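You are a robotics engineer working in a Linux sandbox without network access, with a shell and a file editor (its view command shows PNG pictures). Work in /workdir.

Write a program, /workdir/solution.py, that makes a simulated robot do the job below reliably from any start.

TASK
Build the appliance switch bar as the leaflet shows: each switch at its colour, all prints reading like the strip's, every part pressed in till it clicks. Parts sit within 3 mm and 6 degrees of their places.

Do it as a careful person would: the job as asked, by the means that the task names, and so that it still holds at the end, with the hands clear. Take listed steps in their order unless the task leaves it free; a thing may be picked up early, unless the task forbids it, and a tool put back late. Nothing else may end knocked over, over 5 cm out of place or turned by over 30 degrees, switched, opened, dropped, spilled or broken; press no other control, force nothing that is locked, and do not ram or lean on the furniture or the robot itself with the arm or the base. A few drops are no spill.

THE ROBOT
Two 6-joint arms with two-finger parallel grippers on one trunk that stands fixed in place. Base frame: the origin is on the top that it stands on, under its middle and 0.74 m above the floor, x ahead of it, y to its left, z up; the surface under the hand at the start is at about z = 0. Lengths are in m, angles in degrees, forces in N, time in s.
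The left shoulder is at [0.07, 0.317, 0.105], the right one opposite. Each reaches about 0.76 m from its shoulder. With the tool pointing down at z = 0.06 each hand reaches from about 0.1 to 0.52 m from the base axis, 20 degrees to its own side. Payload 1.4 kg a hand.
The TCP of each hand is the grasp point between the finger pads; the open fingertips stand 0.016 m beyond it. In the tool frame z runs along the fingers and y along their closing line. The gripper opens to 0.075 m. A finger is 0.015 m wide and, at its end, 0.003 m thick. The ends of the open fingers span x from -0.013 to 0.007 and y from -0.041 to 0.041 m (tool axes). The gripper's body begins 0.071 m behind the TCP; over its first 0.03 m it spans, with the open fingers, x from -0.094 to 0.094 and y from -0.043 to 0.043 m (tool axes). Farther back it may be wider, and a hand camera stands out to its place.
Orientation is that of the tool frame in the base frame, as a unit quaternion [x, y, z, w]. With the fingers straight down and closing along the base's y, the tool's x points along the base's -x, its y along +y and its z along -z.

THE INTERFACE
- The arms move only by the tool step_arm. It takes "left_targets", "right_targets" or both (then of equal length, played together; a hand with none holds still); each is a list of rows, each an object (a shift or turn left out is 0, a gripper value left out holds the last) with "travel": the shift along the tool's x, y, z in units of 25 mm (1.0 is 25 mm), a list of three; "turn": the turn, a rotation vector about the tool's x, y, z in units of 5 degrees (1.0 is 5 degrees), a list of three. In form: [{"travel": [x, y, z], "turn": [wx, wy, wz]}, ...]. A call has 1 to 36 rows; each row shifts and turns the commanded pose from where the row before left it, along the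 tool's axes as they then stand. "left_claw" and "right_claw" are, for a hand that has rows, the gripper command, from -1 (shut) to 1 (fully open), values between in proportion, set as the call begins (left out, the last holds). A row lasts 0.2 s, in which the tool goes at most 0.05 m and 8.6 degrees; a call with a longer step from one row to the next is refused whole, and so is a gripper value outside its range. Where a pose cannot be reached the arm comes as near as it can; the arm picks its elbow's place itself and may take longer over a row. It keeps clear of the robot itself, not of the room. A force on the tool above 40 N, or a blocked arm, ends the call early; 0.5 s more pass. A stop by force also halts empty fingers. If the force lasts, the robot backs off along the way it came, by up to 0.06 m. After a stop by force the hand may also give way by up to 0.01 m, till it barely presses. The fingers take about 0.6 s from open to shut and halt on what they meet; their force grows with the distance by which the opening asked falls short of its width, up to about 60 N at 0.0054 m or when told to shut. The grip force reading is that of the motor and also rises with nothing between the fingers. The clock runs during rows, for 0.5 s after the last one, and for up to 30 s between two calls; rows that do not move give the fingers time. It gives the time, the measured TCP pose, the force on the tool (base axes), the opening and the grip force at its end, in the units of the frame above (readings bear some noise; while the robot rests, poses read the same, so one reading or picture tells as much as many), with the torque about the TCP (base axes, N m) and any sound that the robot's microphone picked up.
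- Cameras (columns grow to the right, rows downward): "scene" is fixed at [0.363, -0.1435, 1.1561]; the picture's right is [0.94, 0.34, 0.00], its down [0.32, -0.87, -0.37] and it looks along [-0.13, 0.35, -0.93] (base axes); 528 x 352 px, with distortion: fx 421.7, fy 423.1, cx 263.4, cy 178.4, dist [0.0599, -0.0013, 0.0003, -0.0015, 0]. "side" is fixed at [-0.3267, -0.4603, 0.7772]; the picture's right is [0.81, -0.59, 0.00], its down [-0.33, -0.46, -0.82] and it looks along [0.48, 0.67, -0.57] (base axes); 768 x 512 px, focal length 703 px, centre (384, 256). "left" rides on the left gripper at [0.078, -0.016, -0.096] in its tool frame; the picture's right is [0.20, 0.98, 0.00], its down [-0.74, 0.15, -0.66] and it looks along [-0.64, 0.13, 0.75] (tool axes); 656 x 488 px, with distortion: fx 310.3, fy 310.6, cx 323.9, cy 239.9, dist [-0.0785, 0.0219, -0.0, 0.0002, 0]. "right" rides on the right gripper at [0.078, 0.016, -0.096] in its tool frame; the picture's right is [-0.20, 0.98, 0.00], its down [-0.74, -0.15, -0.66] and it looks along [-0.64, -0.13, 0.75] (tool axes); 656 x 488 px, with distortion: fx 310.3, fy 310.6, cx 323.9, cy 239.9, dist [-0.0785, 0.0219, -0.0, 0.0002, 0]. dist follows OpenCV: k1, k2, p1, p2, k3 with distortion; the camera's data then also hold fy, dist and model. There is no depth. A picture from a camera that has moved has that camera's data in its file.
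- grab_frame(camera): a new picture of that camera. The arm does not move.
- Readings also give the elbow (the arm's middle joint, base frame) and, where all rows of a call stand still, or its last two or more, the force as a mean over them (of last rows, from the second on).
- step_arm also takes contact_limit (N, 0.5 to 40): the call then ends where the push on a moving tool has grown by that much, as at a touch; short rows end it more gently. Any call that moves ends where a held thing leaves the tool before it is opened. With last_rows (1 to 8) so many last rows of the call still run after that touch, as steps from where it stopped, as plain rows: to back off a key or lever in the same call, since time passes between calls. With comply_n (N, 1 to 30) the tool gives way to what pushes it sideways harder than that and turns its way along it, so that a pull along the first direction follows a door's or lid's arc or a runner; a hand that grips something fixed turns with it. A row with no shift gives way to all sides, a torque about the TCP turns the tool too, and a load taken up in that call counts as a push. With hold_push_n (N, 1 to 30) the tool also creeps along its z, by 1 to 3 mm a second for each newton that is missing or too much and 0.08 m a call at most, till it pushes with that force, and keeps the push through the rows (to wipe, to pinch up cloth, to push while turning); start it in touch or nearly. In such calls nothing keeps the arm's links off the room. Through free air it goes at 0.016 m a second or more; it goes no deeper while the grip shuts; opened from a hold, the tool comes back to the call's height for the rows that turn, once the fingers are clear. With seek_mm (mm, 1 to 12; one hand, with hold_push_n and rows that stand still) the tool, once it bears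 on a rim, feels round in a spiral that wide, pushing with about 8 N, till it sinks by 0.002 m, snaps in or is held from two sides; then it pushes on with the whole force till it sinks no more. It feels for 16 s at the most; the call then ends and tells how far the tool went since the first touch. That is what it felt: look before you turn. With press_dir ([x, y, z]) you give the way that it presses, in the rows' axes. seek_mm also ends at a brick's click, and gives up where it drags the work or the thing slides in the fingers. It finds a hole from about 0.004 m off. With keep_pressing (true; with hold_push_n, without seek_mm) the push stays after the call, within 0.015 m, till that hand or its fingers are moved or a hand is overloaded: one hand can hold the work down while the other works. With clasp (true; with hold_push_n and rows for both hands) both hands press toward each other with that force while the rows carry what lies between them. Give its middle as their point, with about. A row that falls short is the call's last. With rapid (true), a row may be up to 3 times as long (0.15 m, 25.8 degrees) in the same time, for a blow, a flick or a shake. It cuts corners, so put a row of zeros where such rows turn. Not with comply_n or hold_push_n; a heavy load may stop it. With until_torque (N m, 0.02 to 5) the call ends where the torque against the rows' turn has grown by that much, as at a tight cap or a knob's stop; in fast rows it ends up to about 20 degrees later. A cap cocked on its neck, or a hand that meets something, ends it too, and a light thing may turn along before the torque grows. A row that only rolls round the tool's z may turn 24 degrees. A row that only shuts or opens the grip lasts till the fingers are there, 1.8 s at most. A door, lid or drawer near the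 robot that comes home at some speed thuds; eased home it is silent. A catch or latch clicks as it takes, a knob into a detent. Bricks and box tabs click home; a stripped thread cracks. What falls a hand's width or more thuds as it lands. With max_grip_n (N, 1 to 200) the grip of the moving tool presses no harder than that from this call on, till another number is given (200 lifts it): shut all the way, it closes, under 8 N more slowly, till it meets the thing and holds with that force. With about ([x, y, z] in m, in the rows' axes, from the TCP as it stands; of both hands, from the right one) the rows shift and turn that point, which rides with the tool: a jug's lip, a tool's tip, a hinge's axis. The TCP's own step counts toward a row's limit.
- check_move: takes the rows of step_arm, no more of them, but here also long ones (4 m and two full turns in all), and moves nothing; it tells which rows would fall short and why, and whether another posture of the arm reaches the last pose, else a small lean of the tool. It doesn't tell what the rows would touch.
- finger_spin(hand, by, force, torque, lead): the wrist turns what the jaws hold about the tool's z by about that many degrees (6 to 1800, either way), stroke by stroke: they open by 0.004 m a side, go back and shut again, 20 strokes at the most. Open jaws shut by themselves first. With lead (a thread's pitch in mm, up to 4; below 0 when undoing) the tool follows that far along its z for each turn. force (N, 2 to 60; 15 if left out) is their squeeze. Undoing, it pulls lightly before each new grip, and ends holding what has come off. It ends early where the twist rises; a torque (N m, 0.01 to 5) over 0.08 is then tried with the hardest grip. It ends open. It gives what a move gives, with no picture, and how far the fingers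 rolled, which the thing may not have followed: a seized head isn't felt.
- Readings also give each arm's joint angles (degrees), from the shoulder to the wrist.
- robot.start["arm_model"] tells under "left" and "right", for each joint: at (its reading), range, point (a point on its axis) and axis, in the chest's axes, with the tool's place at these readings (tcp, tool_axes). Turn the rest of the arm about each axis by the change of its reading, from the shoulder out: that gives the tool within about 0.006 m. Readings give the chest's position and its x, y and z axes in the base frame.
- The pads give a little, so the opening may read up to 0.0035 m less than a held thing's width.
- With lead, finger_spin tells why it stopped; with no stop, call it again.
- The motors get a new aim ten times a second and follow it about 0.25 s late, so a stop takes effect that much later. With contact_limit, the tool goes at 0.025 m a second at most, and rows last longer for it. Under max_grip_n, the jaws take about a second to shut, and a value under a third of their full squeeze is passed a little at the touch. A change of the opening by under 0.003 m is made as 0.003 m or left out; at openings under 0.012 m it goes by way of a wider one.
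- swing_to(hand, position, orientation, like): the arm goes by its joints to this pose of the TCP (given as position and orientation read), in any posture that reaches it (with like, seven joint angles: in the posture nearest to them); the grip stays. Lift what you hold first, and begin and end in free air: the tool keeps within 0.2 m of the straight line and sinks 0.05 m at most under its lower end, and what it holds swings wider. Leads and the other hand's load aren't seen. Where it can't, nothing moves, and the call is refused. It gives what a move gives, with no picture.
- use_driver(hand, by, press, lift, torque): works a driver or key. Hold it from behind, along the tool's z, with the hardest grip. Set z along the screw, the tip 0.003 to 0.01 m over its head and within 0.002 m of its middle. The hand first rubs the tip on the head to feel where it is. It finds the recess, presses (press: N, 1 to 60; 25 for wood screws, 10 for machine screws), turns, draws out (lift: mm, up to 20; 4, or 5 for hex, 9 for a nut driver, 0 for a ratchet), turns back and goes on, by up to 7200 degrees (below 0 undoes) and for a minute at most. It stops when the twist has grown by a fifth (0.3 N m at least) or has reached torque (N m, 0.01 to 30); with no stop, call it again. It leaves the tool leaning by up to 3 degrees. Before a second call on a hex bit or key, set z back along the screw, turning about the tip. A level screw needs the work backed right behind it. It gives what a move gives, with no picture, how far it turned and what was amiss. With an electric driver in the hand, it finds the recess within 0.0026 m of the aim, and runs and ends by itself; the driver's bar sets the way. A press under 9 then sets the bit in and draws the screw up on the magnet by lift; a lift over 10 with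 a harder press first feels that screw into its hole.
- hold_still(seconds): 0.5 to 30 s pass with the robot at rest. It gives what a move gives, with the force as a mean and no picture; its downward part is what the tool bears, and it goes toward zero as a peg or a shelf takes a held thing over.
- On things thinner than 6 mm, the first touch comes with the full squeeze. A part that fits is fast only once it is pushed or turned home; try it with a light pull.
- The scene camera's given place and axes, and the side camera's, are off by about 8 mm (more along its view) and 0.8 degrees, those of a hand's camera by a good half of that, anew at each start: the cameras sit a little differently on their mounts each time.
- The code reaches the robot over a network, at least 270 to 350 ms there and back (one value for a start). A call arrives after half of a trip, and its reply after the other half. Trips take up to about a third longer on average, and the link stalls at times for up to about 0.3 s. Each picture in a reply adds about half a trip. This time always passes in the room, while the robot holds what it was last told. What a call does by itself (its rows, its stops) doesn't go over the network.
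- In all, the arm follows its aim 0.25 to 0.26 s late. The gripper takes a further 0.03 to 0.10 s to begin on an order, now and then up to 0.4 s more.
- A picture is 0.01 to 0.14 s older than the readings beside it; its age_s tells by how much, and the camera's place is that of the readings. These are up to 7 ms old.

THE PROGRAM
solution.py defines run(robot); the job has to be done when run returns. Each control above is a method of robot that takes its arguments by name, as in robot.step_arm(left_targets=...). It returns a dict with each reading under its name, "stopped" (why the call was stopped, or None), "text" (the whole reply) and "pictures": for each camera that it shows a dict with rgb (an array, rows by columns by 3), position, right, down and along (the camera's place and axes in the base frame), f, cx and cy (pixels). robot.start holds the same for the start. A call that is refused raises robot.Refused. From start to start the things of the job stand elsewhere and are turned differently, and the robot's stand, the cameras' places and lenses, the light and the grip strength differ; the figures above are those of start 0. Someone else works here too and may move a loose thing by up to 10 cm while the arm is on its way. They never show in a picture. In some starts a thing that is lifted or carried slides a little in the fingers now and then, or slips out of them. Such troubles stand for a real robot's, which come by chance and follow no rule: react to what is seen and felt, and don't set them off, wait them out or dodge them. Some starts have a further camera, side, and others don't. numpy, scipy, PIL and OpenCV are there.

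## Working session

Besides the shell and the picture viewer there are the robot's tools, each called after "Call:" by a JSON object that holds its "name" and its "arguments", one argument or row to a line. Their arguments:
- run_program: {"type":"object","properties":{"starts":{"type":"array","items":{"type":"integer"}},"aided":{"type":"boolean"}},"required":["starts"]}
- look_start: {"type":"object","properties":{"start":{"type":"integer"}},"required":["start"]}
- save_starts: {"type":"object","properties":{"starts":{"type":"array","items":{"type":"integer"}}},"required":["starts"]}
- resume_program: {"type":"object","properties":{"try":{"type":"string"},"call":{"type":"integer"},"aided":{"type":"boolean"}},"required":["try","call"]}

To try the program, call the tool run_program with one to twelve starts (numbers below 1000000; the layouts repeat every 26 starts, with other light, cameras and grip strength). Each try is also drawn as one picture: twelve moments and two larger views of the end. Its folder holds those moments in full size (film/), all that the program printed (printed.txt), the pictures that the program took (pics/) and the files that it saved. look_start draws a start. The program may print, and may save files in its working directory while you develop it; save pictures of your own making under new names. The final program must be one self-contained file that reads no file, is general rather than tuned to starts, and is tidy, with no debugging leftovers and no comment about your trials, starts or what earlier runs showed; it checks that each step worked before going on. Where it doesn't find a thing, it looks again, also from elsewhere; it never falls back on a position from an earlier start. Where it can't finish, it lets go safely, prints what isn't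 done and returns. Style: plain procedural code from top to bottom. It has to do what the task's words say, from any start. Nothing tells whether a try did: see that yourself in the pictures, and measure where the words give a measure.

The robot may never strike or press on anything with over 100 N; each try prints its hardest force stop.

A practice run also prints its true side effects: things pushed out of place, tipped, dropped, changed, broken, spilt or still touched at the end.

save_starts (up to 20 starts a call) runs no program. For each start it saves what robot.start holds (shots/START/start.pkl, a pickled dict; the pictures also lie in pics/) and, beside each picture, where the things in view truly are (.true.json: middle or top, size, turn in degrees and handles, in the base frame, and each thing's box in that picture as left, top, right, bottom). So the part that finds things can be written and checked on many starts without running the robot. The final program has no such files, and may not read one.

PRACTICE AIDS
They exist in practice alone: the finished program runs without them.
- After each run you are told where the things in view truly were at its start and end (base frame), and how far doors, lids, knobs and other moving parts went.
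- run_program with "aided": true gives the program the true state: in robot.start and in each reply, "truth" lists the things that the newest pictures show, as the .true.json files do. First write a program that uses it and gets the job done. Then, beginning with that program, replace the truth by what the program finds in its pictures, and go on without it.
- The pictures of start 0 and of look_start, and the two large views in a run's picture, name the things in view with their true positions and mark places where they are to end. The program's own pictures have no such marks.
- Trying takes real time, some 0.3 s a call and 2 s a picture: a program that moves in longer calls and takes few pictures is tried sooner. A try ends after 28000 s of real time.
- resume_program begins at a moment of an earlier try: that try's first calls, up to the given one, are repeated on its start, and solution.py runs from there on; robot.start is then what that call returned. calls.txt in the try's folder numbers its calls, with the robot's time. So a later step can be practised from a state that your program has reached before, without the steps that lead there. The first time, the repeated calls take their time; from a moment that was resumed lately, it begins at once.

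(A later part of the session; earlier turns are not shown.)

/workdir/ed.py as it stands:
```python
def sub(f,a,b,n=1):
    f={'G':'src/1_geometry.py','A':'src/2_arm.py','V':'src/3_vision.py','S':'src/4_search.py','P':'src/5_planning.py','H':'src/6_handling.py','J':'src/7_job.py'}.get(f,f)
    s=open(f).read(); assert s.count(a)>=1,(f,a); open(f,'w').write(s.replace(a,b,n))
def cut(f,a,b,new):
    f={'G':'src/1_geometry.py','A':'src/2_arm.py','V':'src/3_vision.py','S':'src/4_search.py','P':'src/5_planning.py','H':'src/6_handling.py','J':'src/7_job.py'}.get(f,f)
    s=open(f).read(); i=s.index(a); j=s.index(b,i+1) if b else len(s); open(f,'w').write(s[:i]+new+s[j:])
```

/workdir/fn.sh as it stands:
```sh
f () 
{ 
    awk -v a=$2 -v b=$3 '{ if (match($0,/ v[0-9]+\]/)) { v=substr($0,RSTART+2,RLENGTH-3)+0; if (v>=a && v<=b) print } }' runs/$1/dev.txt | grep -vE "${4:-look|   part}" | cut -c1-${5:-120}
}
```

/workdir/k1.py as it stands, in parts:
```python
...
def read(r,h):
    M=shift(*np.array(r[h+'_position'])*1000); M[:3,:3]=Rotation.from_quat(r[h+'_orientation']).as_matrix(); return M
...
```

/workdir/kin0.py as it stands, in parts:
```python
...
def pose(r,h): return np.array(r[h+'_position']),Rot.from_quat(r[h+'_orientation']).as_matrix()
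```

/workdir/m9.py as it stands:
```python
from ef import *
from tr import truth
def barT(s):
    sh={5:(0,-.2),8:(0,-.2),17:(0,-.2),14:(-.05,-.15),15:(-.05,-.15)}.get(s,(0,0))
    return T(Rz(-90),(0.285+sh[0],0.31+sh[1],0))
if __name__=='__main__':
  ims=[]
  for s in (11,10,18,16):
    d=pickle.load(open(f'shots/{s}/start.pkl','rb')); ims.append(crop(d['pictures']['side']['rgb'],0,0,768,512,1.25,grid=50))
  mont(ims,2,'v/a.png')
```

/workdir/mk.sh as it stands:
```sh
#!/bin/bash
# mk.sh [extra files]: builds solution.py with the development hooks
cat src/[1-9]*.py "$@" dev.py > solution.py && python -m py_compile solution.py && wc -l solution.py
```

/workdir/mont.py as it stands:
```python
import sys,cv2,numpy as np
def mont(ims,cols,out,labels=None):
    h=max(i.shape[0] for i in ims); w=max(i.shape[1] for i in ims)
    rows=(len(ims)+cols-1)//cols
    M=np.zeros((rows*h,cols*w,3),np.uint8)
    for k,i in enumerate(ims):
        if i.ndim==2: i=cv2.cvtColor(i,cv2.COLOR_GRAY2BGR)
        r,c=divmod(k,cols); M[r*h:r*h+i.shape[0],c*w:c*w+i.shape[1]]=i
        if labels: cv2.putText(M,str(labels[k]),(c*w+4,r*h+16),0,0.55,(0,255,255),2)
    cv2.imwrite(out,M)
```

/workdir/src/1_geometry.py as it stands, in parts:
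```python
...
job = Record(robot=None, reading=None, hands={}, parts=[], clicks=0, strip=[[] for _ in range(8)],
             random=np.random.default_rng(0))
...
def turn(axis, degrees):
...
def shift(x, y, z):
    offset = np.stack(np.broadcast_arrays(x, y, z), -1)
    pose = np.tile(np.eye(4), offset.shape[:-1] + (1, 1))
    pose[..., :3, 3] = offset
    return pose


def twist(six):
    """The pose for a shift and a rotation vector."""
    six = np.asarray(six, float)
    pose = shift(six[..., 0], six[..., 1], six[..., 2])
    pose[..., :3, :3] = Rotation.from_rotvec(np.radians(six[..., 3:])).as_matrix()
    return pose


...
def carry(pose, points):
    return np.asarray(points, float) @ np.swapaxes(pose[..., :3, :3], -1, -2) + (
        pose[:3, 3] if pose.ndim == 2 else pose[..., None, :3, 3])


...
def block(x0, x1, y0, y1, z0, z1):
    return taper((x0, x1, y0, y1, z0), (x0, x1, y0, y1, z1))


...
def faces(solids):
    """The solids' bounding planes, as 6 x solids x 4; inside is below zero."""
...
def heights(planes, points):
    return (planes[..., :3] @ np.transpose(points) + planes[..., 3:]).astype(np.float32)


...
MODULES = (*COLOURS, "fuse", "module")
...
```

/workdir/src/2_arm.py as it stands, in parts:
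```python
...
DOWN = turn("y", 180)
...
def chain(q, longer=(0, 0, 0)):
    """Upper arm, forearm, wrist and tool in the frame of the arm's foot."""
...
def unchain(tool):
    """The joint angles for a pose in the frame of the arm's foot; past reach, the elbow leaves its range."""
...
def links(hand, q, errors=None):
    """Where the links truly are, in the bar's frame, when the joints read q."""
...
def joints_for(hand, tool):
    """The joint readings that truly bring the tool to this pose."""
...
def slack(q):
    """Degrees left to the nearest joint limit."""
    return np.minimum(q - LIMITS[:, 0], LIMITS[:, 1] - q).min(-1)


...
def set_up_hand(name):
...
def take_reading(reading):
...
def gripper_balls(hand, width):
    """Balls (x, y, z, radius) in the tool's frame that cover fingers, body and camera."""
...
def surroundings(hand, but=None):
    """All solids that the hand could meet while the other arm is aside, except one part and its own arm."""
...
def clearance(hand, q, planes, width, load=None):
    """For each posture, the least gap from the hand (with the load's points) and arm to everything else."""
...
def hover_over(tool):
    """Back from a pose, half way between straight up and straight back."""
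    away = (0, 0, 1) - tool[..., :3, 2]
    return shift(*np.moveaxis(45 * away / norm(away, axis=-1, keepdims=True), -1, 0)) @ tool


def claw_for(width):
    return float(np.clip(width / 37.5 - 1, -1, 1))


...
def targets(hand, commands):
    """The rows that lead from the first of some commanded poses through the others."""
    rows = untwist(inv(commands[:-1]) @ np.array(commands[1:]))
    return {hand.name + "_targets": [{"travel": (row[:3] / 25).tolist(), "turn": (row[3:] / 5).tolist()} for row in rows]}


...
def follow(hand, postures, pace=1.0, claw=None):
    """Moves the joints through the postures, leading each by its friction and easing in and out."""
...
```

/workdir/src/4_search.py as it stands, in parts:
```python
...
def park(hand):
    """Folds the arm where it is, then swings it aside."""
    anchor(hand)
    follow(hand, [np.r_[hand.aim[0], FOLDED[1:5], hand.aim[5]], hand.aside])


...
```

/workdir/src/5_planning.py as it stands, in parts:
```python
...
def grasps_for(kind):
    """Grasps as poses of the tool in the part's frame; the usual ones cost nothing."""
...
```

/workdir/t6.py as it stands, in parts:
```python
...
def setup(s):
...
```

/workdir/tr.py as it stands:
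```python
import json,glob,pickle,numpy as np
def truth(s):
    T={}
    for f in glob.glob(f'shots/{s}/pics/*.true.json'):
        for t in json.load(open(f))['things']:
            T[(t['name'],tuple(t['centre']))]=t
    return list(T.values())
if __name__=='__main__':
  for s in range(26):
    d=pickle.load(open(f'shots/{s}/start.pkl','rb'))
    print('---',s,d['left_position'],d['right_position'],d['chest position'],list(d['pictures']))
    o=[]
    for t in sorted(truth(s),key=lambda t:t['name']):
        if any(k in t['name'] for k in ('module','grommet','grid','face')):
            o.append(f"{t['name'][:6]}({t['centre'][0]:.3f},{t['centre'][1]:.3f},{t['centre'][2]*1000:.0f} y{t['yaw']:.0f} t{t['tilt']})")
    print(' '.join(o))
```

View /workdir/v/a.png

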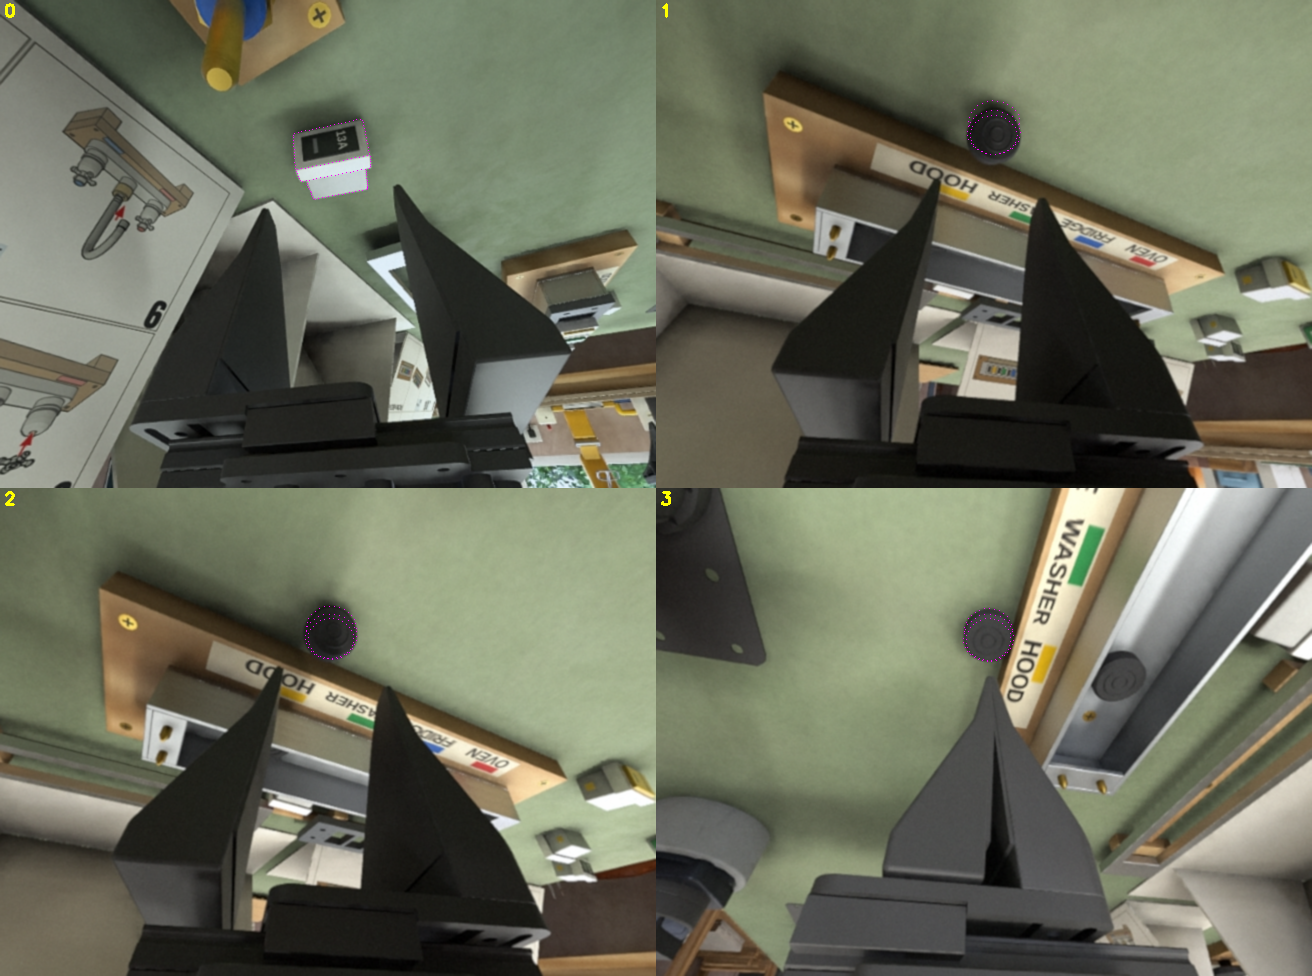

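```bash
cd /workdir; . ./fn.sh; f 020_start14 56 57 "   part|arrive|grip|down|line|push|enter" 170 | head -24;  f 020_start24 73 75 "   part|arrive|grip|down|line|push|enter" 170 | head -20; grep "   part" runs/020_start14/dev.txt | head -12 | cut -c1-70;  grep "   part" runs/020_start24/dev.txt | head -12| cut -c1-70; cat t6.py; python pv.py 020_start14 56 57; cp v/a.png v/b.png;  python pv.py 020_start24 74 75; python -c "
from PIL import Image
a,b=Image.open('v/b.png'),Image.open('v/a.png'); c=Image.new('RGB',(a.width,a.height*2)); c.paste(a); c.paste(b,(0,a.height)); c.save('v/a.png')"
```

```text
[234 413s v56] look left at [62.6 -0.1 99.8] q [-56.   6. 104.  69.  -0.  33.] placed bias [-0.7 -0.2  0.1  0.1 -0.1  0.2]
[234 413s v56]   hold 0.81 0.82 n 160 w 36.8 [-0.   0.  -0.   0.1  0.  -0. ]
[240 420s v56]   REPLY step_arm None | ['heard: snap'] ['heard']
[241 423s v56]   FITTED yellow 5 of 5
[243 427s v56] NOGRASP green [-146.7  -81.7   13. ] 3
[243 427s v56] TROUBLE the part can't be got at
[244 432s v56] NOGRASP green [-146.7  -81.7   13. ] 5
[245 432s v56]   REFUSED [ 44. -17. 139.  74.   9. -32.] goal [ 44. -18. 135.  79.   9. -31.]
[245 432s v56] TROUBLE no clear way for the arm
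[246 441s v56] NOGRASP green [-146.7  -81.7   13. ] 7
[249 455s v57] look left at [-160.3  -74.7   83.9] q [ 36. -14. 132.  79.   7. -25.] placed bias [ 0.  -0.2 -0.4 -0.   0.  -0.2]
[249 455s v57]   refit True 0.93 green [-1.2  0.1 -0.3  0.3  1.1 -0.5]
[250 458s v57]    drag [ 0.9 -0.   3. ] [0.8, 2.0, 3.8]
[251 460s v57]    drag [2.2 0.1 2.3] [1.2, 1.9, 10.0]
[252 460s v57]   REPLY step_arm None | ["left hand out of reach, approached as far as the arm can: row 6 (row 6: the arm would meet the robot's body; short by 0.011 m and
[252 462s v57] TROUBLE the arm fell short
[256 466s v57] NOGRASP green [-146.6  -81.5   11.8] 9
[256 466s v57] TROUBLE the part can't be got at
[259 480s v57] NOGRASP green [-146.6  -81.5   11.8] 11
[259 480s v57] TROUBLE the part can't be got at
[260 489s v57] NOGRASP green [-146.6  -81.5   11.8] 13
[260 489s v57] TROUBLE the part can't be got at
[261 497s v57] NOGRASP green [-146.6  -81.5   11.8] 15
[261 497s v57] TROUBLE the part can't be got at
[341 546s v73] look left at [-197.3 -208.9   38.6] q [ 65.  24. 114.  71. -26.  34.] doubt [1.  1.  1.1 0.4 0.4 0.4] bias [-0. -0. -0.  0.  0. -0.]
[341 546s v73]   hold 0.88 0.86 n 108 w 36.9 [-0.4  0.2  0.1  0.3  0.6  0. ]
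[341 546s v73] PLACE fuse [-260.   -60.    22.2] [0. 0. 1.] False False
[344 551s v74] look left at [-264.8  -89.6   78.3] q [ 82.   6. 110.  61.  41.  96.] placed bias [ 0.1  0.6  0.4 -0.1 -0.  -0. ]
[344 551s v74]   hold 0.85 0.94 n 155 w 36.9 [ 0.1  0.  -0.1  0.1  0.6  0.1]
[347 558s v74] NOGRASP module [  14.  -140.8   12.1] 2
[347 558s v74] PICK module at [ 392.1 -163.5   11.6] left cost 0 from [ 1.  -0.   0.1] x [-0.1  0.   1. ]
[350 569s v75] look left at [ 388.5 -169.    71.4] q [-78.  26.  85.  65.   1. -85.] placed bias [ 0.4 -0.7 -0.2  0.1 -0.  -0.1]
[350 569s v75]   refit True 0.78 fuse [-0.6  0.6  0.1  0.2 -0.1  0.1]
[350 569s v75] NOGRASP module [  14.  -140.8   12.1] 3
[350 569s v75] TROUBLE the part can't be got at
[352 578s v75] NOGRASP module [  14.  -140.8   12.1] 5
[352 578s v75] TROUBLE the part can't be got at
[353 588s v75] NOGRASP module [  14.  -140.8   12.1] 7
[353 588s v75] TROUBLE the part can't be got at
[354 597s v75] NOGRASP module [  14.  -140.8   12.1] 9
[354 597s v75] TROUBLE the part can't be got at
[355 606s v75] NOGRASP module [  14.  -140.8   12.1] 11
[355 606s v75] TROUBLE the part can't be got at
[356 615s v75] NOGRASP module [  14.  -140.8   12.1] 13
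[62 108s v17]    part grid [-155.  135.   12.] z [0. 0. 1.] y [0. 1. 0
[62 108s v17]    part plate [154.7 135.4  11. ] z [-0. -0.  1.] y [0. 
[62 108s v17]    part yellow [-388.5   53.7   12.8] z [-0.  -1.   0.1]
[62 108s v17]    part green [-146.5  -81.8   11.9] z [-0.7 -0.7  0.1] 
[62 108s v17]    part module [-181.3   49.5   11.3] z [-0.1  1.   0.1]
[62 108s v17]    part module [-331.3 -129.3   12. ] z [-0.4  0.9  0.1]
[62 108s v17]    part fuse [-403.3 -196.6   12.4] z [0.8 0.6 0.1] y [ 
[62 108s v17]    part module [-315.3   -6.5   12.5] z [0.6 0.8 0.1] y 
[62 108s v17]    part grommet [176.7 -96.9   7.6] z [-0.  0.  1.] y [ 
[62 108s v17]    part grommet [  65.6 -207.6    7.7] z [-0.  0.  1.] y
[62 108s v17]    part module [69.3 76.7 12.3] z [-0.3 -0.9  0.1] y [-0
[62 108s v17]    part module [300.2  49.6  10.1] z [0.6 0.8 0.1] y [ 0
[62 110s v17]    part grid [-155.  135.   12.] z [0. 0. 1.] y [0. 1. 0
[62 110s v17]    part plate [155.2 135.4  11.4] z [ 0. -0.  1.] y [-0.
[62 110s v17]    part grommet [250.7  12.6   7.4] z [-0. -0.  1.] y [0
[62 110s v17]    part grommet [157.6 -98.9   7.2] z [-0. -0.  1.] y [0
[62 110s v17]    part module [-118.4   82.4   11.6] z [-0.2  1.   0.1]
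[62 110s v17]    part module [-190.7 -226.    11.8] z [-0.4  0.9  0.1]
[62 110s v17]    part module [-101.9 -146.4   10.9] z [-0.2  1.   0.1]
[62 110s v17]    part module [-235.5    9.    12.2] z [-1.  -0.2  0.1]
[62 110s v17]    part module [  14.  -140.8   12.1] z [ 0.  -1.   0.1]
[62 110s v17]    part red [ 261.  -143.4   11.5] z [ 0.9 -0.3  0.1] y 
[62 110s v17]    part module [ 392.6 -167.5   10.1] z [ 0.2 -1.   0.1]
[419 1174s v75]    part grid [ 0.   0.  48.5] z [0. 0. 1.] y [0. 1. 0.
exec(open("pv.py").read().split("if __name__")[0])
import time
from tr import truth
from m9 import barT
def setup(s):
    d=pickle.load(open(f'shots/{s}/start.pkl','rb')); job.reading=d
    for n in ('left','right'): set_up_hand(n)
    take_reading(d); B=barT(s); B[:3,3]*=1000
    for h in job.hands.values(): h.stand=inv(B)@h.foot; h.q=h.aim=h.aside; h.errors=0*ERROR_SIZES; h.errors[3]=2
    job.parts=[new_part(k,p,0) for k,p in RACK_PLACES.items()]
    for t in truth(s):
        c=carry(inv(B),np.array(t['centre'])*1000)
        if 'module' in t['name']: job.parts.append(new_part(t['name'].split()[0],shift(c[0],c[1],0)@turn('z',t['yaw']-90)@shift(4.5,0,0)@ON_SIDE,0))
        if 'grommet' in t['name']: job.parts.append(new_part('grommet',shift(c[0],c[1],STEM),0))
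def seat_for(p):
    return {'grommet':shift(60*np.sign(p.pose[0,3]),0,FLOOR),'grid':shift(0,0,BOX_TOP),'plate':shift(0,0,BOX_TOP+GRID_THICK)}.get(p.kind,shift(SLOTS[{'red':0,'blue':2,'green':4,'yellow':6,'fuse':7}.get(p.kind,0)],0,BOX_TOP+GRID_THICK))
if __name__=='__main__':
  for s in range(int(sys.argv[1]),int(sys.argv[2])):
    setup(s); out=[]
    for p in job.parts:
        old=p.pose; o=''
        for k in range(7):
            plan=make_plan(p,seat_for(p))
            h,g=choose_grasp(p,plan)
            if h is None:
                if p.failures<2: p.failures+=1; o+='?'; continue
                o+='!!%s'%p.pose[:2,3].round(); break
            q0=joints_for(h,p.pose@g.tool); c0=clearance(h,q0[None],faces(surroundings(h,p)),g.opening)[0]
            h.grip=inv(g.tool); h.grasp=g; h.held=p; sv=h.q; h.q=q0
            i=choose_place(h,plan,True); p.pose=plan.poses[i]; h.held=None; h.q=sv
            o+=h.name[0].upper() if g.cost>=6 else h.name[0]
            if c0<2.5: o+='(%.1f)'%c0
            if plan.is_seat[i]: break
        p.pose=old; p.failures=0; out.append(p.kind[:3]+':'+o)
    print(s,' '.join(out),flush=True)
```

View /workdir/v/a.png

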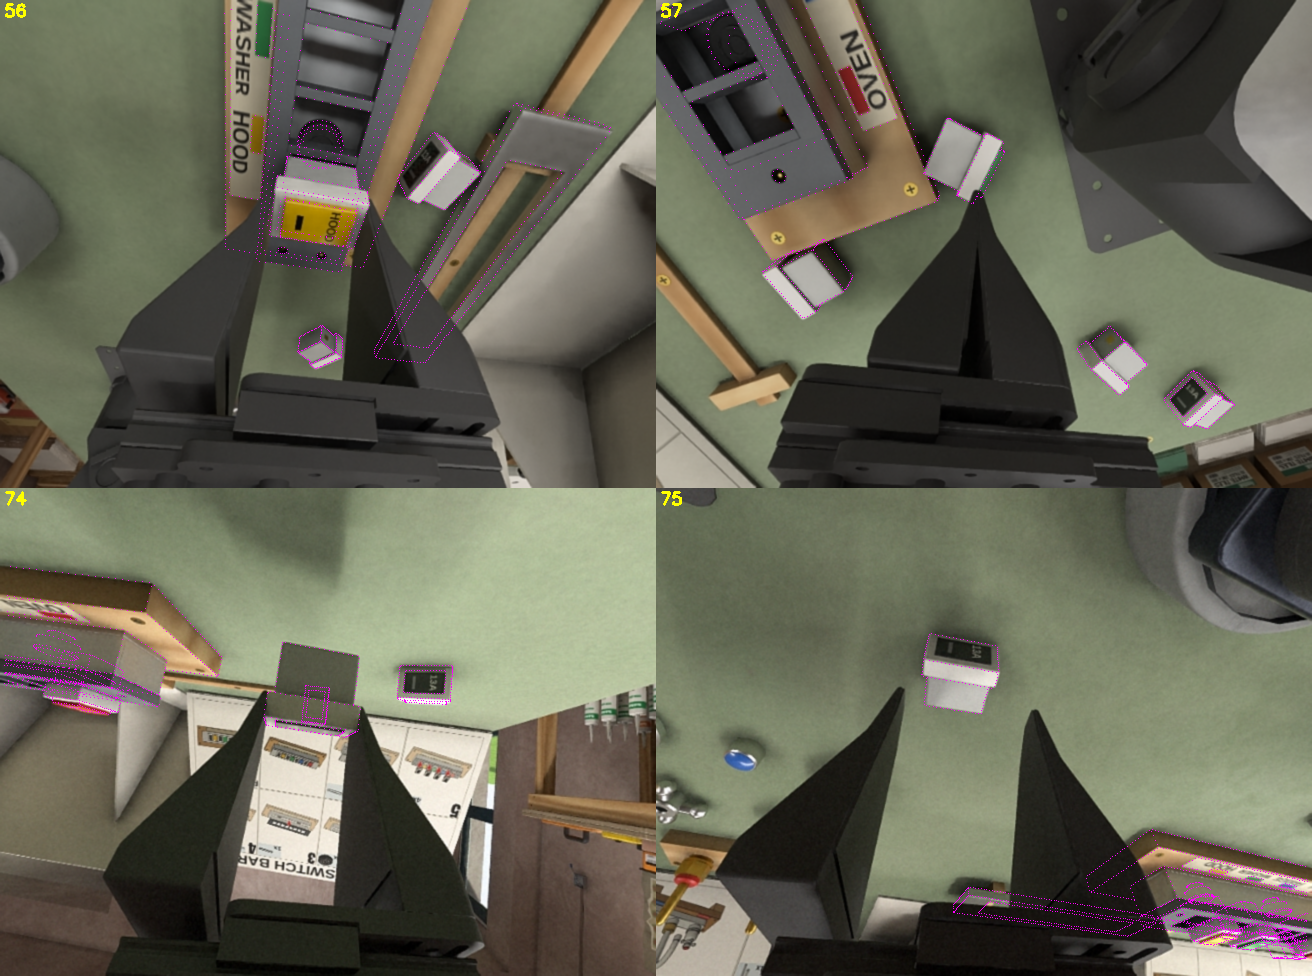

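```bash
cd /workdir; export OMP_NUM_THREADS=1; sed -i "s/o+='!!%s'%p.pose\[:2,3\].round(); break/o+='!!%s r%.0f'%(p.pose[:2,3].round(),norm(p.pose[:2,3]-job.hands['left'].stand[:2,3])); break/" t6.py; (python t6.py 0 13 > /tmp/a.txt &  python t6.py 13 26 > /tmp/b.txt; wait); cat /tmp/a.txt /tmp/b.txt | sed 's/gri:l pla:l //'
```

```text
0 gro:l gro:l red:lll blu:ll gre:L(1.1)ll yel:lll fus:ll fus:lll fus:ll fus:ll
1 gro:l gro:l red:ll blu:lll gre:lll yel:ll fus:Lll fus:ll fus:ll fus:ll
2 gro:l gro:l red:Lll blu:lll gre:lll yel:ll fus:ll fus:lll fus:ll fus:ll
3 gro:l gro:l red:lll blu:lll gre:lll yel:ll fus:ll fus:lll fus:rl fus:ll
4 gro:l(1.3) gro:l red:lll blu:lll gre:L(1.5)l yel:lll fus:lll fus:Lll fus:ll fus:lll
5 gro:l gro:r red:Lrl blu:lll gre:Lll yel:lll fus:l(1.5)l fus:lll fus:Rll fus:lrl
6 gro:l gro:l red:lll blu:ll gre:ll yel:ll fus:lll fus:lll fus:rl fus:ll
7 gro:l gro:l red:lll blu:ll gre:ll yel:lll fus:ll fus:lll fus:Lll fus:lll
8 gro:r gro:l red:lll blu:lll gre:lll yel:ll fus:lll fus:lll fus:rll fus:lll
9 gro:l gro:l red:ll blu:lll gre:ll yel:ll fus:Ll fus:ll fus:L(2.3)ll fus:ll
10 gro:l gro:l red:rl blu:ll gre:lll yel:ll fus:ll fus:lll fus:rll fus:lll
11 gro:l gro:l red:ll blu:lll gre:Lll yel:lll fus:Lll fus:ll fus:rl fus:lll
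12 gro:l gro:l red:ll blu:ll gre:lll yel:lll fus:lll fus:ll fus:lll fus:lll
13 gro:l gro:l red:Lll blu:ll gre:lll yel:ll fus:ll fus:ll fus:rl fus:??!![ -12. -123.] r104
14 gro:l gro:l red:ll blu:ll gre:??!![-146.  -81.] r94 yel:lll fus:ll fus:Lll fus:lll fus:lll
15 gro:r gro:l red:lll blu:lll gre:lll yel:lll fus:lrl fus:lll fus:lll fus:lll
16 gro:l gro:l red:ll blu:ll gre:ll yel:ll fus:ll fus:lll fus:ll fus:lll
17 gro:r gro:l red:rll blu:L(2.3)ll gre:lll yel:lll fus:lll fus:ll fus:Lll fus:lll
18 gro:l gro:l red:ll blu:ll gre:lll yel:lll fus:lll fus:lll fus:l(2.5)l fus:lll
19 gro:l gro:l red:lll blu:L(1.4)ll gre:ll yel:ll fus:lll fus:ll fus:lll fus:lll
20 gro:l(1.7)l gro:l red:ll blu:Ll gre:lll yel:lll fus:ll fus:lll fus:rl fus:lll
21 gro:l gro:l red:Lll blu:lll gre:lll yel:lll fus:lll fus:lll fus:ll fus:ll
22 gro:l gro:l red:rl blu:ll gre:ll yel:ll fus:ll fus:L(1.9)l fus:lll fus:??!![   1. -142.] r84
23 gro:l gro:l red:ll blu:lll gre:Rl yel:ll fus:lll fus:L(2.3)ll fus:rl fus:ll
24 gro:l gro:l red:ll blu:??!![  15. -140.] r85 gre:l(1.5)l yel:lll fus:ll fus:l(2.2)ll fus:ll fus:lll
25 gro:l gro:l red:lll blu:ll gre:ll yel:Lll fus:ll fus:lll fus:lll fus:lll
```

```bash
cd /workdir; export OMP_NUM_THREADS=1; cat > t33.py <<'E'
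exec(open("t6.py").read().split("if __name__=='__main__'")[0])
for s,at in ((24,(15,-140)),(22,(1,-142)),(13,(-12,-123)),(14,(-146,-81))):
    setup(s); p=min(job.parts,key=lambda p:norm(p.pose[:2,3]-at)); print(s,p.kind,'z',p.pose[:3,2],[h.stand[:2,3] for h in job.hands.values()])
    for h in job.hands.values():
        pl=faces(surroundings(h,p)); res=[]
        for g in grasps_for(p.kind):
            t=p.pose@g.tool
            if abs(t[2,1])>0.2 or t[2,2]>-0.55: continue
            q=joints_for(h,t); qa=joints_for(h,hover_over(t))
            if min(slack(q),slack(qa))<-3: continue
            far=faces([block(5000,5001,0,1,0,1)])
            res.append((clearance(h,q[None],pl,g.opening)[0],clearance(h,q[None],far,g.opening)[0],clearance(h,qa[None],pl,g.opening)[0],slack(q),slack(qa),g.width,g.opening,np.degrees(np.arccos(-t[2,2])),q.round()))
        for r in sorted(res,key=lambda r:-min(r[0],r[2]))[:4]: print('  ',h.name,'gap %.1f self/bench %.1f above %.1f slack %.0f %.0f w %.0f/%.0f lean %.0f'%r[:-1],r[-1])
E
python t33.py; grep -h "REFUSED" runs/0[12]*/dev.txt | wc -l
```

```text
24 blue z [-0.02  1.    0.1 ] [array([  10.1, -225. ]), array([ 610.1, -225. ])]
   left gap -8.2 self/bench -0.7 above 8.3 slack 17 6 w 38/54 lean 36 [ -1.  15. 131.  69.   1.  -1.]
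   left gap -8.4 self/bench -1.1 above 8.2 slack 17 6 w 38/46 lean 36 [ -1.  14. 130.  70.   1.  -1.]
   left gap -9.6 self/bench 3.1 above 4.1 slack 14 3 w 38/46 lean 42 [ -1.  21. 128.  72.   1.  -1.]
   left gap -11.4 self/bench 0.6 above 1.6 slack 15 4 w 38/54 lean 42 [ -1.  21. 128.  72.   1.  -1.]
   right gap -22.5 self/bench 5.5 above -13.8 slack 58 58 w 35/45 lean 48 [ 82.  43.  79.   8.  -3. -10.]
   right gap -25.6 self/bench 6.1 above -21.5 slack 49 46 w 35/45 lean 36 [ 83.  54.  53.  35.  -0. -10.]
22 fuse z [-0.96 -0.26  0.1 ] [array([   9.9, -225.2]), array([ 609.9, -225.2])]
   left gap -1.7 self/bench -1.7 above -7.6 slack 22 9 w 38/46 lean 42 [ 75.   6. 147.  64.  19. -23.]
   left gap -4.1 self/bench -4.1 above -7.7 slack 23 11 w 38/54 lean 28 [-43.  -9. 148.  63. -14.  29.]
   left gap -4.9 self/bench -4.9 above -7.7 slack 23 10 w 38/54 lean 42 [ 75.   6. 147.  63.  19. -23.]
   left gap -3.6 self/bench -3.6 above -7.8 slack 22 10 w 38/46 lean 28 [-43. -10. 147.  64. -14.  29.]
   right gap -3.5 self/bench 0.3 above 11.5 slack 63 64 w 33/49 lean 51 [ 77.  46.  76.   9. -21. -19.]
   right gap -12.1 self/bench 6.4 above 1.9 slack 55 52 w 33/49 lean 42 [ 78.  52.  59.  29. -18. -21.]
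   right gap -13.9 self/bench 11.9 above 1.1 slack 59 60 w 38/46 lean 48 [ 78.  51.  63.  20. -20. -19.]
   right gap -17.5 self/bench 9.4 above -2.4 slack 59 60 w 38/54 lean 48 [ 78.  51.  63.  19. -20. -19.]
13 fuse z [0.65 0.75 0.1 ] [array([  10.1, -225. ]), array([ 610.1, -225. ])]
   left gap -2.3 self/bench -2.3 above -2.3 slack 26 15 w 38/48 lean 0 [ -4. -28. 146.  60.  -0.  37.]
   left gap -2.5 self/bench -2.5 above -2.5 slack 26 16 w 38/46 lean 0 [ -4. -28. 147.  59.  -0.  37.]
   left gap -2.6 self/bench -2.6 above -2.6 slack 26 17 w 38/54 lean 0 [ -4. -28. 147.  58.  -0.  37.]
   left gap -5.8 self/bench -5.8 above 6.0 slack 23 16 w 38/46 lean 10 [  5. -38. 150.  59.   7.  45.]
   right gap -57.3 self/bench 5.5 above -62.0 slack 33 33 w 35/45 lean 48 [88. 65. 37. 37. 31. 25.]
14 green z [0.72 0.69 0.1 ] [array([-140., -175.]), array([ 460., -175.])]
   left gap -5.8 self/bench -5.8 above 4.2 slack 20 8 w 35/45 lean 36 [ 32.  12. 134.  67.  11.  -6.]
   left gap -9.4 self/bench -9.4 above -9.4 slack 25 14 w 38/48 lean 0 [-13. -31. 147.  62.  -0.  33.]
   left gap -9.6 self/bench -9.6 above -9.6 slack 25 15 w 38/46 lean 0 [-13. -30. 148.  60.  -0.  33.]
   left gap -9.7 self/bench -9.7 above -9.7 slack 24 16 w 38/54 lean 0 [-13. -30. 149.  60.  -0.  33.]
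   right gap -67.2 self/bench 5.5 above -71.0 slack 37 36 w 35/45 lean 48 [89. 62. 41. 39. 35. 31.]
59
```

```bash
cd /workdir; export OMP_NUM_THREADS=1; cat > why.py <<'E'
def why(hand,q,solids,width):
    upper,fore,wrist,tool=links(hand,q); balls=gripper_balls(hand,width); hp=carry(tool,balls[:,:3])
    pts=np.r_[hp,carry(wrist,[(0,0,0),(-50,0,35),(-68,0,74)]),carry(fore,[(-60,0,z) for z in (40,110,180)]),carry(upper,[(0,0,264)])]
    rad=np.r_[balls[:,3],45,42,46,45,42,42,55]; H=heights(faces(solids),pts).max(0)-rad; s,b=np.unravel_index(H.argmin(),H.shape)
    foot=hand.stand@twist(hand.errors[12:18]); of,oa=carry(inv(foot),hp),carry(inv(upper),hp)
    tf=np.maximum(norm(of[:,:2],axis=1)-46,of[:,2]+20)-balls[:,3]; oa[:,2]-=np.clip(oa[:,2],0,264)
    ta=np.maximum(norm(oa[:,::2],axis=1)-35,np.abs(oa[:,1])-42)-balls[:,3]
    nm=lambda b: balls[b].round() if b<len(balls) else 'arm%d'%(b-len(balls))
    return 'room %.1f %s solid@%s | foot %.1f %s | arm %.1f %s'%(H.min(),nm(b),np.mean(solids[s],0).round(),tf.min(),nm(tf.argmin()),ta.min(),nm(ta.argmin()))
E
python - <<'E'
from ed import *
sub('t33.py',"for s,at in","exec(open('why.py').read())\nfor s,at in")
sub('t33.py',"[:4]: print('  ',h.name,'gap %.1f self/bench %.1f above %.1f slack %.0f %.0f w %.0f/%.0f lean %.0f'%r[:-1],r[-1])","[:2]: print('  ',h.name,'w %.0f/%.0f lean %.0f'%r[5:-1],r[-1].round(),why(h,r[-1],surroundings(h,p),r[6]))")
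sub('t33.py',"q.round()))","q))")
sub('t33.py',"setup(s); p=","setup(s); job.parts=[p for p in job.parts if p.kind in MODULES]; p=")
E
python t33.py; cat > t34.py <<'E'
exec(open("t6.py").read().split("if __name__=='__main__'")[0])
exec(open('why.py').read())
setup(24); h=job.hands['left']; far=[block(5000,5001,0,1,0,1)]; seen=set()
for f in sorted(glob.glob('runs/0[12]*/dev.txt')):
    for l in open(f):
        if 'REFUSED' in l:
            q=np.array([float(x) for x in re.findall(r'-?\d+\.',l.split('REFUSED')[1].split('goal')[0])]); key=tuple((q[1:]//6))
            if key in seen: continue
            seen.add(key); print(f[5:16],q,why(h,q,far,50).split('|',1)[1])
E
python t34.py
```

```text
24 blue z [-0.02  1.    0.1 ] [array([  10.1, -225. ]), array([ 610.1, -225. ])]
   left w 38/54 lean 36 [ -1.  15. 131.  69.   1.  -1.] room -8.2 [-79.  35. -84.  17.] solid@[  0. -24.  33.] | foot 38.6 [ 8. 27. 16.  0.] | arm -0.7 [  82.  -16. -102.   23.]
   left w 38/46 lean 36 [ -1.  14. 130.  70.   1.  -1.] room -8.4 [-79.  35. -84.  17.] solid@[  0. -24.  33.] | foot 37.5 [ 8. 23. 16.  0.] | arm -1.1 [  82.  -16. -102.   23.]
   right w 35/45 lean 48 [ 82.  43.  79.   8.  -3. -10.] room -22.5 [-89.  44. -51.   2.] solid@[   1. -223.  102.] | foot 390.7 [  82.   16. -102.   23.] | arm 231.4 [ -44.    0. -180.   42.]
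   right w 35/45 lean 36 [ 83.  54.  53.  35.  -0. -10.] room -25.6 [-79.  35. -84.  17.] solid@[   1. -223.  102.] | foot 396.7 [  82.   16. -102.   23.] | arm 217.4 [ -44.    0. -180.   42.]
22 fuse z [-0.96 -0.26  0.1 ] [array([   9.9, -225.2]), array([ 609.9, -225.2])]
   left w 38/46 lean 42 [ 75.   6. 147.  64.  19. -23.] room 26.7 arm2 solid@[-241.  -67.   13.] | foot -1.7 [  8.  44. -44.   2.] | arm 1.0 [  9.  48. -60.   3.]
   left w 38/54 lean 28 [-43.  -9. 148.  63. -14.  29.] room 11.0 [-89.  49. -51.   2.] solid@[0. 0. 9.] | foot -2.6 [  8. -50. -51.   2.] | arm -4.1 [  9. -52. -60.   3.]
   right w 33/49 lean 51 [ 77.  46.  76.   9. -21. -19.] room -3.5 [-89.  46. -51.   2.] solid@[   1. -223.  102.] | foot 399.9 [  82.   16. -102.   23.] | arm 231.7 [ -44.    0. -180.   42.]
   right w 33/49 lean 42 [ 78.  52.  59.  29. -18. -21.] room -12.1 [-89.  46. -51.   2.] solid@[   1. -223.  102.] | foot 402.8 [  82.   16. -102.   23.] | arm 221.7 [ -44.    0. -180.   42.]
13 fuse z [0.65 0.75 0.1 ] [array([  10.1, -225. ]), array([ 610.1, -225. ])]
   left w 38/48 lean 0 [ -4. -28. 146.  60.  -0.  37.] room 27.2 [-24.  28.  -7.   1.] solid@[0. 0. 9.] | foot 19.4 [  9. -49. -60.   3.] | arm -2.3 [  82.  -16. -102.   23.]
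   left w 38/46 lean 0 [ -4. -28. 147.  59.  -0.  37.] room 24.9 [-28.  28. -12.   1.] solid@[0. 0. 9.] | foot 20.3 [  9. -48. -60.   3.] | arm -2.5 [  82.  -16. -102.   23.]
   right w 35/45 lean 48 [88. 65. 37. 37. 31. 25.] room -57.3 arm2 solid@[  29. -230.  252.] | foot 462.4 [ -44.    0. -180.   42.] | arm 216.8 [ -44.    0. -180.   42.]
14 green z [0.72 0.69 0.1 ] [array([-140., -175.]), array([ 460., -175.])]
   left w 35/45 lean 36 [ 32.  12. 134.  67.  11.  -6.] room -2.6 [-17. -25.   2.   0.] solid@[0. 0. 9.] | foot 25.6 [ 8. 25. 16.  0.] | arm -5.8 [  82.  -16. -102.   23.]
   left w 38/48 lean 0 [-13. -31. 147.  62.  -0.  33.] room 2.3 [-5. 24. 16.  0.] solid@[0. 0. 9.] | foot 13.0 [  9. -49. -60.   3.] | arm -9.4 [  82.  -16. -102.   23.]
   right w 35/45 lean 48 [89. 62. 41. 39. 35. 31.] room -67.2 arm2 solid@[-121. -180.  252.] | foot 454.6 [ -44.    0. -180.   42.] | arm 216.1 [ -44.    0. -180.   42.]
015_start14 [ -5. -33. 139.  73.  -1. -37.]  foot 13.8 [  8.  37. -22.   1.] | arm 2.2 [  8.  41. -34.   2.]
015_start14 [  9. -25. 138.  74.   5. -38.]  foot 15.5 [  8.  37. -22.   1.] | arm 3.4 [  8.  41. -34.   2.]
015_start14 [ -4. -21. 137.  77.  13. -43.]  foot 22.7 [  8.  37. -22.   1.] | arm 0.1 [  8.  37. -22.   1.]
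015_start14 [-75. -21. 137.  75.  -7.  47.]  foot 22.6 [  8. -37. -22.   1.] | arm 6.3 [  8. -41. -34.   2.]
015_start14 [-48. -31. 138.  77.  10.  87.]  foot 26.8 [  8. -41. -34.   2.] | arm 12.2 [  8. -46. -44.   2.]
015_start14 [-29. -29. 140.  73.  -4. -75.]  foot 25.6 [  8.  46. -44.   2.] | arm 7.8 [  8.  48. -51.   2.]
015_start14 [ -65.  -26.  138.   80.  -23. -112.]  foot 31.9 [-21.  38. -34.   2.] | arm 14.4 [-72.  44. -44.   2.]
015_start14 [-66. -28. 142.  70.   0.  69.]  foot 22.8 [  8. -46. -44.   2.] | arm 4.5 [  8. -48. -51.   2.]
015_start14 [-47. -30. 140.  74. -14. -93.]  foot 28.8 [  8.  48. -51.   2.] | arm 16.2 [  8.  48. -51.   2.]
015_start14 [-30. -27. 137.  81.  19. 106.]  foot 28.9 [-21. -38. -34.   2.] | arm 16.5 [-72. -44. -44.   2.]
015_start14 [-57. -25. 142.  65.  13.  77.]  foot 33.7 [  9. -50. -60.   3.] | arm 23.3 [  9. -50. -60.   3.]
015_start14 [-41. -24. 142.  68.  24.  93.]  foot 35.6 [  9. -50. -60.   3.] | arm 26.5 [  9. -50. -60.   3.]
015_start14 [-39. -24. 144.  64.  -1. -85.]  foot 40.7 [-42.  35. -84.  17.] | arm 24.7 [  9.  50. -60.   3.]
015_start14 [-82. -15. 135.  70.  -6.  52.]  foot 41.3 [  8. -48. -51.   2.] | arm 30.6 [  8. -46. -44.   2.]
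015_start14 [-70. -22. 138.  67.   3.  64.]  foot 38.1 [  9. -50. -60.   3.] | arm 28.3 [  8. -48. -51.   2.]
015_start14 [ -54.  -24.  141.   69.  -11. -100.]  foot 39.9 [-42.  35. -84.  17.] | arm 23.5 [-89.  47. -51.   2.]
018_start12 [-59. -36. 141.  77. -15. -87.]  foot 15.5 [  8.  41. -34.   2.] | arm -1.8 [  8.  48. -51.   2.]
018_start12 [-56. -32. 135.  77.   8.  63.]  foot 25.5 [  8. -32. -12.   1.] | arm 12.5 [  8. -41. -34.   2.]
018_start12 [-60. -35. 134.  81.   9.  77.]  foot 24.7 [  8. -32.  -7.   1.] | arm 11.4 [  8. -37. -22.   1.]
018_start12 [-44. -32. 135.  79.  15.  75.]  foot 24.4 [  8. -32. -12.   1.] | arm 11.7 [  8. -41. -34.   2.]
018_start12 [-50. -34. 140.  77.  13.  89.]  foot 19.1 [  8. -41. -34.   2.] | arm 4.4 [  8. -48. -51.   2.]
018_start12 [-36. -27. 131.  82.  -2. -61.]  foot 25.2 [ 8. 31. -3.  1.] | arm 12.1 [ 8. 30.  2.  0.]
018_start12 [-46. -35. 139.  77.  -9. -84.]  foot 24.3 [  8.  41. -34.   2.] | arm 5.8 [  8.  46. -44.   2.]
020_start0/ [ 81. -32. 153.  32.  34.  50.]  foot 47.3 [  82.  -16. -102.   23.] | arm 45.3 [  82.  -16. -102.   23.]
020_start0/ [ 105.  -31.  154.   50.   36. -100.]  foot 35.8 [-79.  35. -84.  17.] | arm 25.4 [-79.  35. -84.  17.]
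020_start14 [ 44. -17. 139.  74.   9. -32.]  foot 11.0 [  8.  37. -22.   1.] | arm -0.6 [  8.  41. -34.   2.]
020_start19 [-26. -29. 145.  68.  17.  99.]  foot 30.1 [-42. -35. -84.  17.] | arm 14.2 [-72. -44. -44.   2.]
020_start19 [-20. -39. 143.  72.   0.  90.]  foot 24.6 [-32. -41. -44.   2.] | arm 9.3 [  8. -48. -51.   2.]
020_start19 [ 20. -32. 142.  67.   5. -50.]  foot 21.3 [  8.  46. -44.   2.] | arm 7.1 [  8.  48. -51.   2.]
020_start19 [  2. -39. 143.  69.  -9. -67.]  foot 18.0 [  8.  46. -44.   2.] | arm 1.7 [  9.  50. -60.   3.]
020_start19 [-39. -33. 144.  71. -12.  70.]  foot 24.1 [-40. -44. -51.   2.] | arm 9.5 [  9. -50. -60.   3.]
020_start19 [-59.  -7. 144.  69. -27.  43.]  foot 26.3 [  9. -50. -60.   3.] | arm 3.4 [  9. -50. -60.   3.]
020_start19 [-19. -39. 144.  73. -23. -89.]  foot 11.6 [  8.  46. -44.   2.] | arm -1.3 [  9.  50. -60.   3.]
020_start19 [  1. -37. 141.  75.  14. 112.]  foot 29.3 [-32. -41. -44.   2.] | arm 6.5 [-72. -44. -44.   2.]
020_start2/ [-87. -48.  92.  70.   9.  78.]  foot 266.1 [  8. -28.  16.   0.] | arm 186.6 [ -44.    0. -180.   42.]
020_start2/ [-136.   -5.  136.   72.  -25.   40.]  foot 44.1 [  9. -50. -60.   3.] | arm 22.8 [  8. -41. -34.   2.]
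020_start2/ [-100.  -28.  147.   59.    2.   82.]  foot 41.5 [ -2. -35. -84.  17.] | arm 27.1 [  9. -50. -60.   3.]
020_start2/ [-102.  -29.  136.   75.  -20.  -98.]  foot 42.5 [  8.  48. -51.   2.] | arm 34.4 [  8.  48. -51.   2.]
020_start2/ [-121.  -20.  138.   70.  -14.   59.]  foot 40.9 [  8. -48. -51.   2.] | arm 21.3 [  8. -46. -44.   2.]
020_start2/ [-129.  -13.  137.   72.  -20.   49.]  foot 39.8 [  8. -48. -51.   2.] | arm 18.8 [  8. -41. -34.   2.]
020_start20 [-37. -47. 157.  44. -27. -48.]  foot 31.6 [ -2.  35. -84.  17.] | arm 17.7 [  82.  -16. -102.   23.]
020_start22 [ 76.  52.  51.  44. -17. -24.]  foot 400.0 [  82.  -16. -102.   23.] | arm 210.7 [ -44.    0. -180.   42.]
020_start22 [ 76.  48.  66.  27. -19. -23.]  foot 403.1 [  82.  -16. -102.   23.] | arm 222.9 [ -44.    0. -180.   42.]
020_start23 [  1. -23. 140.  70.   6. -31.]  foot 17.6 [  8.  41. -34.   2.] | arm 7.5 [  8.  46. -44.   2.]
020_start5/ [-35. -57. 103.  12.  39.  47.]  foot 357.2 [  82.  -16. -102.   23.] | arm 231.6 [ -44.    0. -180.   42.]
020_start5/ [-64. -51. 158.  43. -33. -44.]  foot 25.9 [  82.  -16. -102.   23.] | arm 14.7 [ -2.  35. -84.  17.]
020_start5/ [-55. -45. 158.  39. -24. -38.]  foot 25.7 [  82.  -16. -102.   23.] | arm 14.2 [  82.  -16. -102.   23.]
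020_start5/ [-92. -47.  84.  61. -24. -17.]  foot 268.0 [  82.  -16. -102.   23.] | arm 166.2 [  82.  -16. -102.   23.]
020_start5/ [-123.  -56.   98.   54.   -9.   20.]  foot 225.6 [  82.  -16. -102.   23.] | arm 140.0 [  82.  -16. -102.   23.]
020_start5/ [-72. -56.  99.  72.  29.  37.]  foot 193.4 [  82.  -16. -102.   23.] | arm 103.5 [  82.  -16. -102.   23.]
020_start5/ [-127.  -54.   98.   72.  -18.   30.]  foot 210.3 [  82.  -16. -102.   23.] | arm 93.7 [  82.  -16. -102.   23.]
020_start5/ [135. -47.  77.  85.   4.  58.]  foot 279.8 [  8. -28.  16.   0.] | arm 130.0 [  82.  -16. -102.   23.]
020_start5/ [138. -36.  63.  81.  11. -18.]  foot 304.8 [  82.  -16. -102.   23.] | arm 108.8 [  82.  -16. -102.   23.]
020_start7/ [-87. -53. 102.  85. -28.  63.]  foot 193.7 [  8. -28.  16.   0.] | arm 110.8 [  82.  -16. -102.   23.]
020_start7/ [-60. -43.  74.  67.  -9.  29.]  foot 292.2 [  82.  -16. -102.   23.] | arm 145.1 [  82.  -16. -102.   23.]
021_start5/ [-97. -33. 140.  65.  -5.  54.]  foot 33.8 [  8. -48. -51.   2.] | arm 22.5 [  9. -50. -60.   3.]
021_start7/ [-86. -43. 150.  37. -22. -13.]  foot 9.7 [  82.  -16. -102.   23.] | arm 0.3 [  82.  -16. -102.   23.]
021_start7/ [-95. -48. 158.  39. -23. -27.]  foot 4.2 [  82.  -16. -102.   23.] | arm 1.1 [  82.  -16. -102.   23.]
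```

```bash
cd /workdir; cat > x9.py <<'E'
def run(robot):
    job.robot, job.reading = robot, robot.start
    for name in ("left", "right"):
        set_up_hand(name)
    take_reading(robot.start)
    L, R = job.hands['left'], job.hands['right']
    for hand in (L, R): park(hand)
    rng = np.random.default_rng(1); out = []
    for w, n in ((54, 420), (75, 120), (20, 120)):
        follow(L, [np.array([0, 5, 100, 60, 0, 0.0])], claw=claw_for(w))
        while n:
            rot = turn('z', rng.uniform(0, 360)) @ turn('y', rng.uniform(-52, 52)) @ turn('x', rng.normal(0, 8)) @ DOWN
            z = rng.choice([22, 30, 45, 60, 80, 120])
            q = unchain(shift(np.linspace(250, 40, 36), 0, z - 105) @ rot)
            ok = np.cumprod(slack(q) > 0.5).astype(bool) & np.r_[True, np.cumprod(np.abs(np.diff(q, axis=0)).max(1) < 15).astype(bool)]
            if ok.sum() < 14: continue
            q = q[ok]; n -= 1
            try: text = robot.check_move(**targets(L, [L.command, *L.foot @ chain(q)[3]]))["text"]
            except robot.Refused as e: text = 'REF' + str(e)
            out.append((w, q, text))
    import pickle; pickle.dump(out, open('self.pkl', 'wb'))
E
./mk.sh x9.py
```

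```text
1723 solution.py
```

Call:
{"name": "run_program", "arguments": {
  "starts": [0]
}}

```text
start 0: the program ran to its end; ended at 232 s after 667 calls; force stops 0; side effects: none; picture: runs/027_start0/film.png
truly, at the start (base frame, m): cable grommet middle [0.185, 0.033, 0.008], turned 79.0 degrees; cable grommet middle [0.432, -0.024, 0.008], turned 90.0 degrees; grid frame middle [0.42, 0.465, 0.017], turned -90.0 degrees; red oven switch module middle [0.191, 0.104, 0.012], turned -147.0 degrees; blue fridge switch module middle [0.323, 0.581, 0.012], turned 138.0 degrees; green washer switch module middle [0.203, 0.317, 0.012], turned 142.0 degrees; yellow hood switch module middle [0.181, 0.491, 0.012], turned 23.0 degrees; fuse module middle [0.257, 0.553, 0.012], turned -120.0 degrees; fuse module middle [0.4, 0.696, 0.012], turned 71.0 degrees; fuse module middle [0.306, -0.003, 0.012], turned 74.0 degrees; fuse module middle [0.442, 0.626, 0.012], turned -115.0 degrees; clip-on face plate middle [0.42, 0.155, 0.017], turned -90.0 degrees; red tap valve middle [0.415, -0.25, 0.035], turned -90.0 degrees; cross handle middle [0.33, -0.265, 0.007], turned -100.0 degrees; blue tap valve middle [0.415, -0.18, 0.035], turned -90.0 degrees; spout bush middle [0.33, -0.175, 0.011], turned -90.0 degrees
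truly, at the end (base frame, m): cable grommet middle [0.185, 0.033, 0.008], turned 79.0 degrees; cable grommet middle [0.432, -0.024, 0.008], turned 90.0 degrees; grid frame middle [0.42, 0.465, 0.017], turned -90.0 degrees; red oven switch module middle [0.191, 0.104, 0.012], turned -147.0 degrees; blue fridge switch module middle [0.323, 0.581, 0.012], turned 138.0 degrees; green washer switch module middle [0.203, 0.317, 0.012], turned 142.0 degrees; yellow hood switch module middle [0.181, 0.491, 0.012], turned 23.0 degrees; fuse module middle [0.257, 0.553, 0.012], turned -120.0 degrees; fuse module middle [0.4, 0.696, 0.012], turned 71.0 degrees; fuse module middle [0.306, -0.003, 0.012], turned 74.0 degrees; fuse module middle [0.442, 0.626, 0.012], turned -115.0 degrees; clip-on face plate middle [0.42, 0.155, 0.017], turned -90.0 degrees; pillar base ring middle [0.245, -0.275, 0.004], turned -90.0 degrees; cross handle middle [0.33, -0.265, 0.007], turned -100.0 degrees; blue index button middle [0.245, -0.2, 0.008], turned -90.0 degrees; spout bush middle [0.33, -0.175, 0.011], turned -90.0 degrees
```

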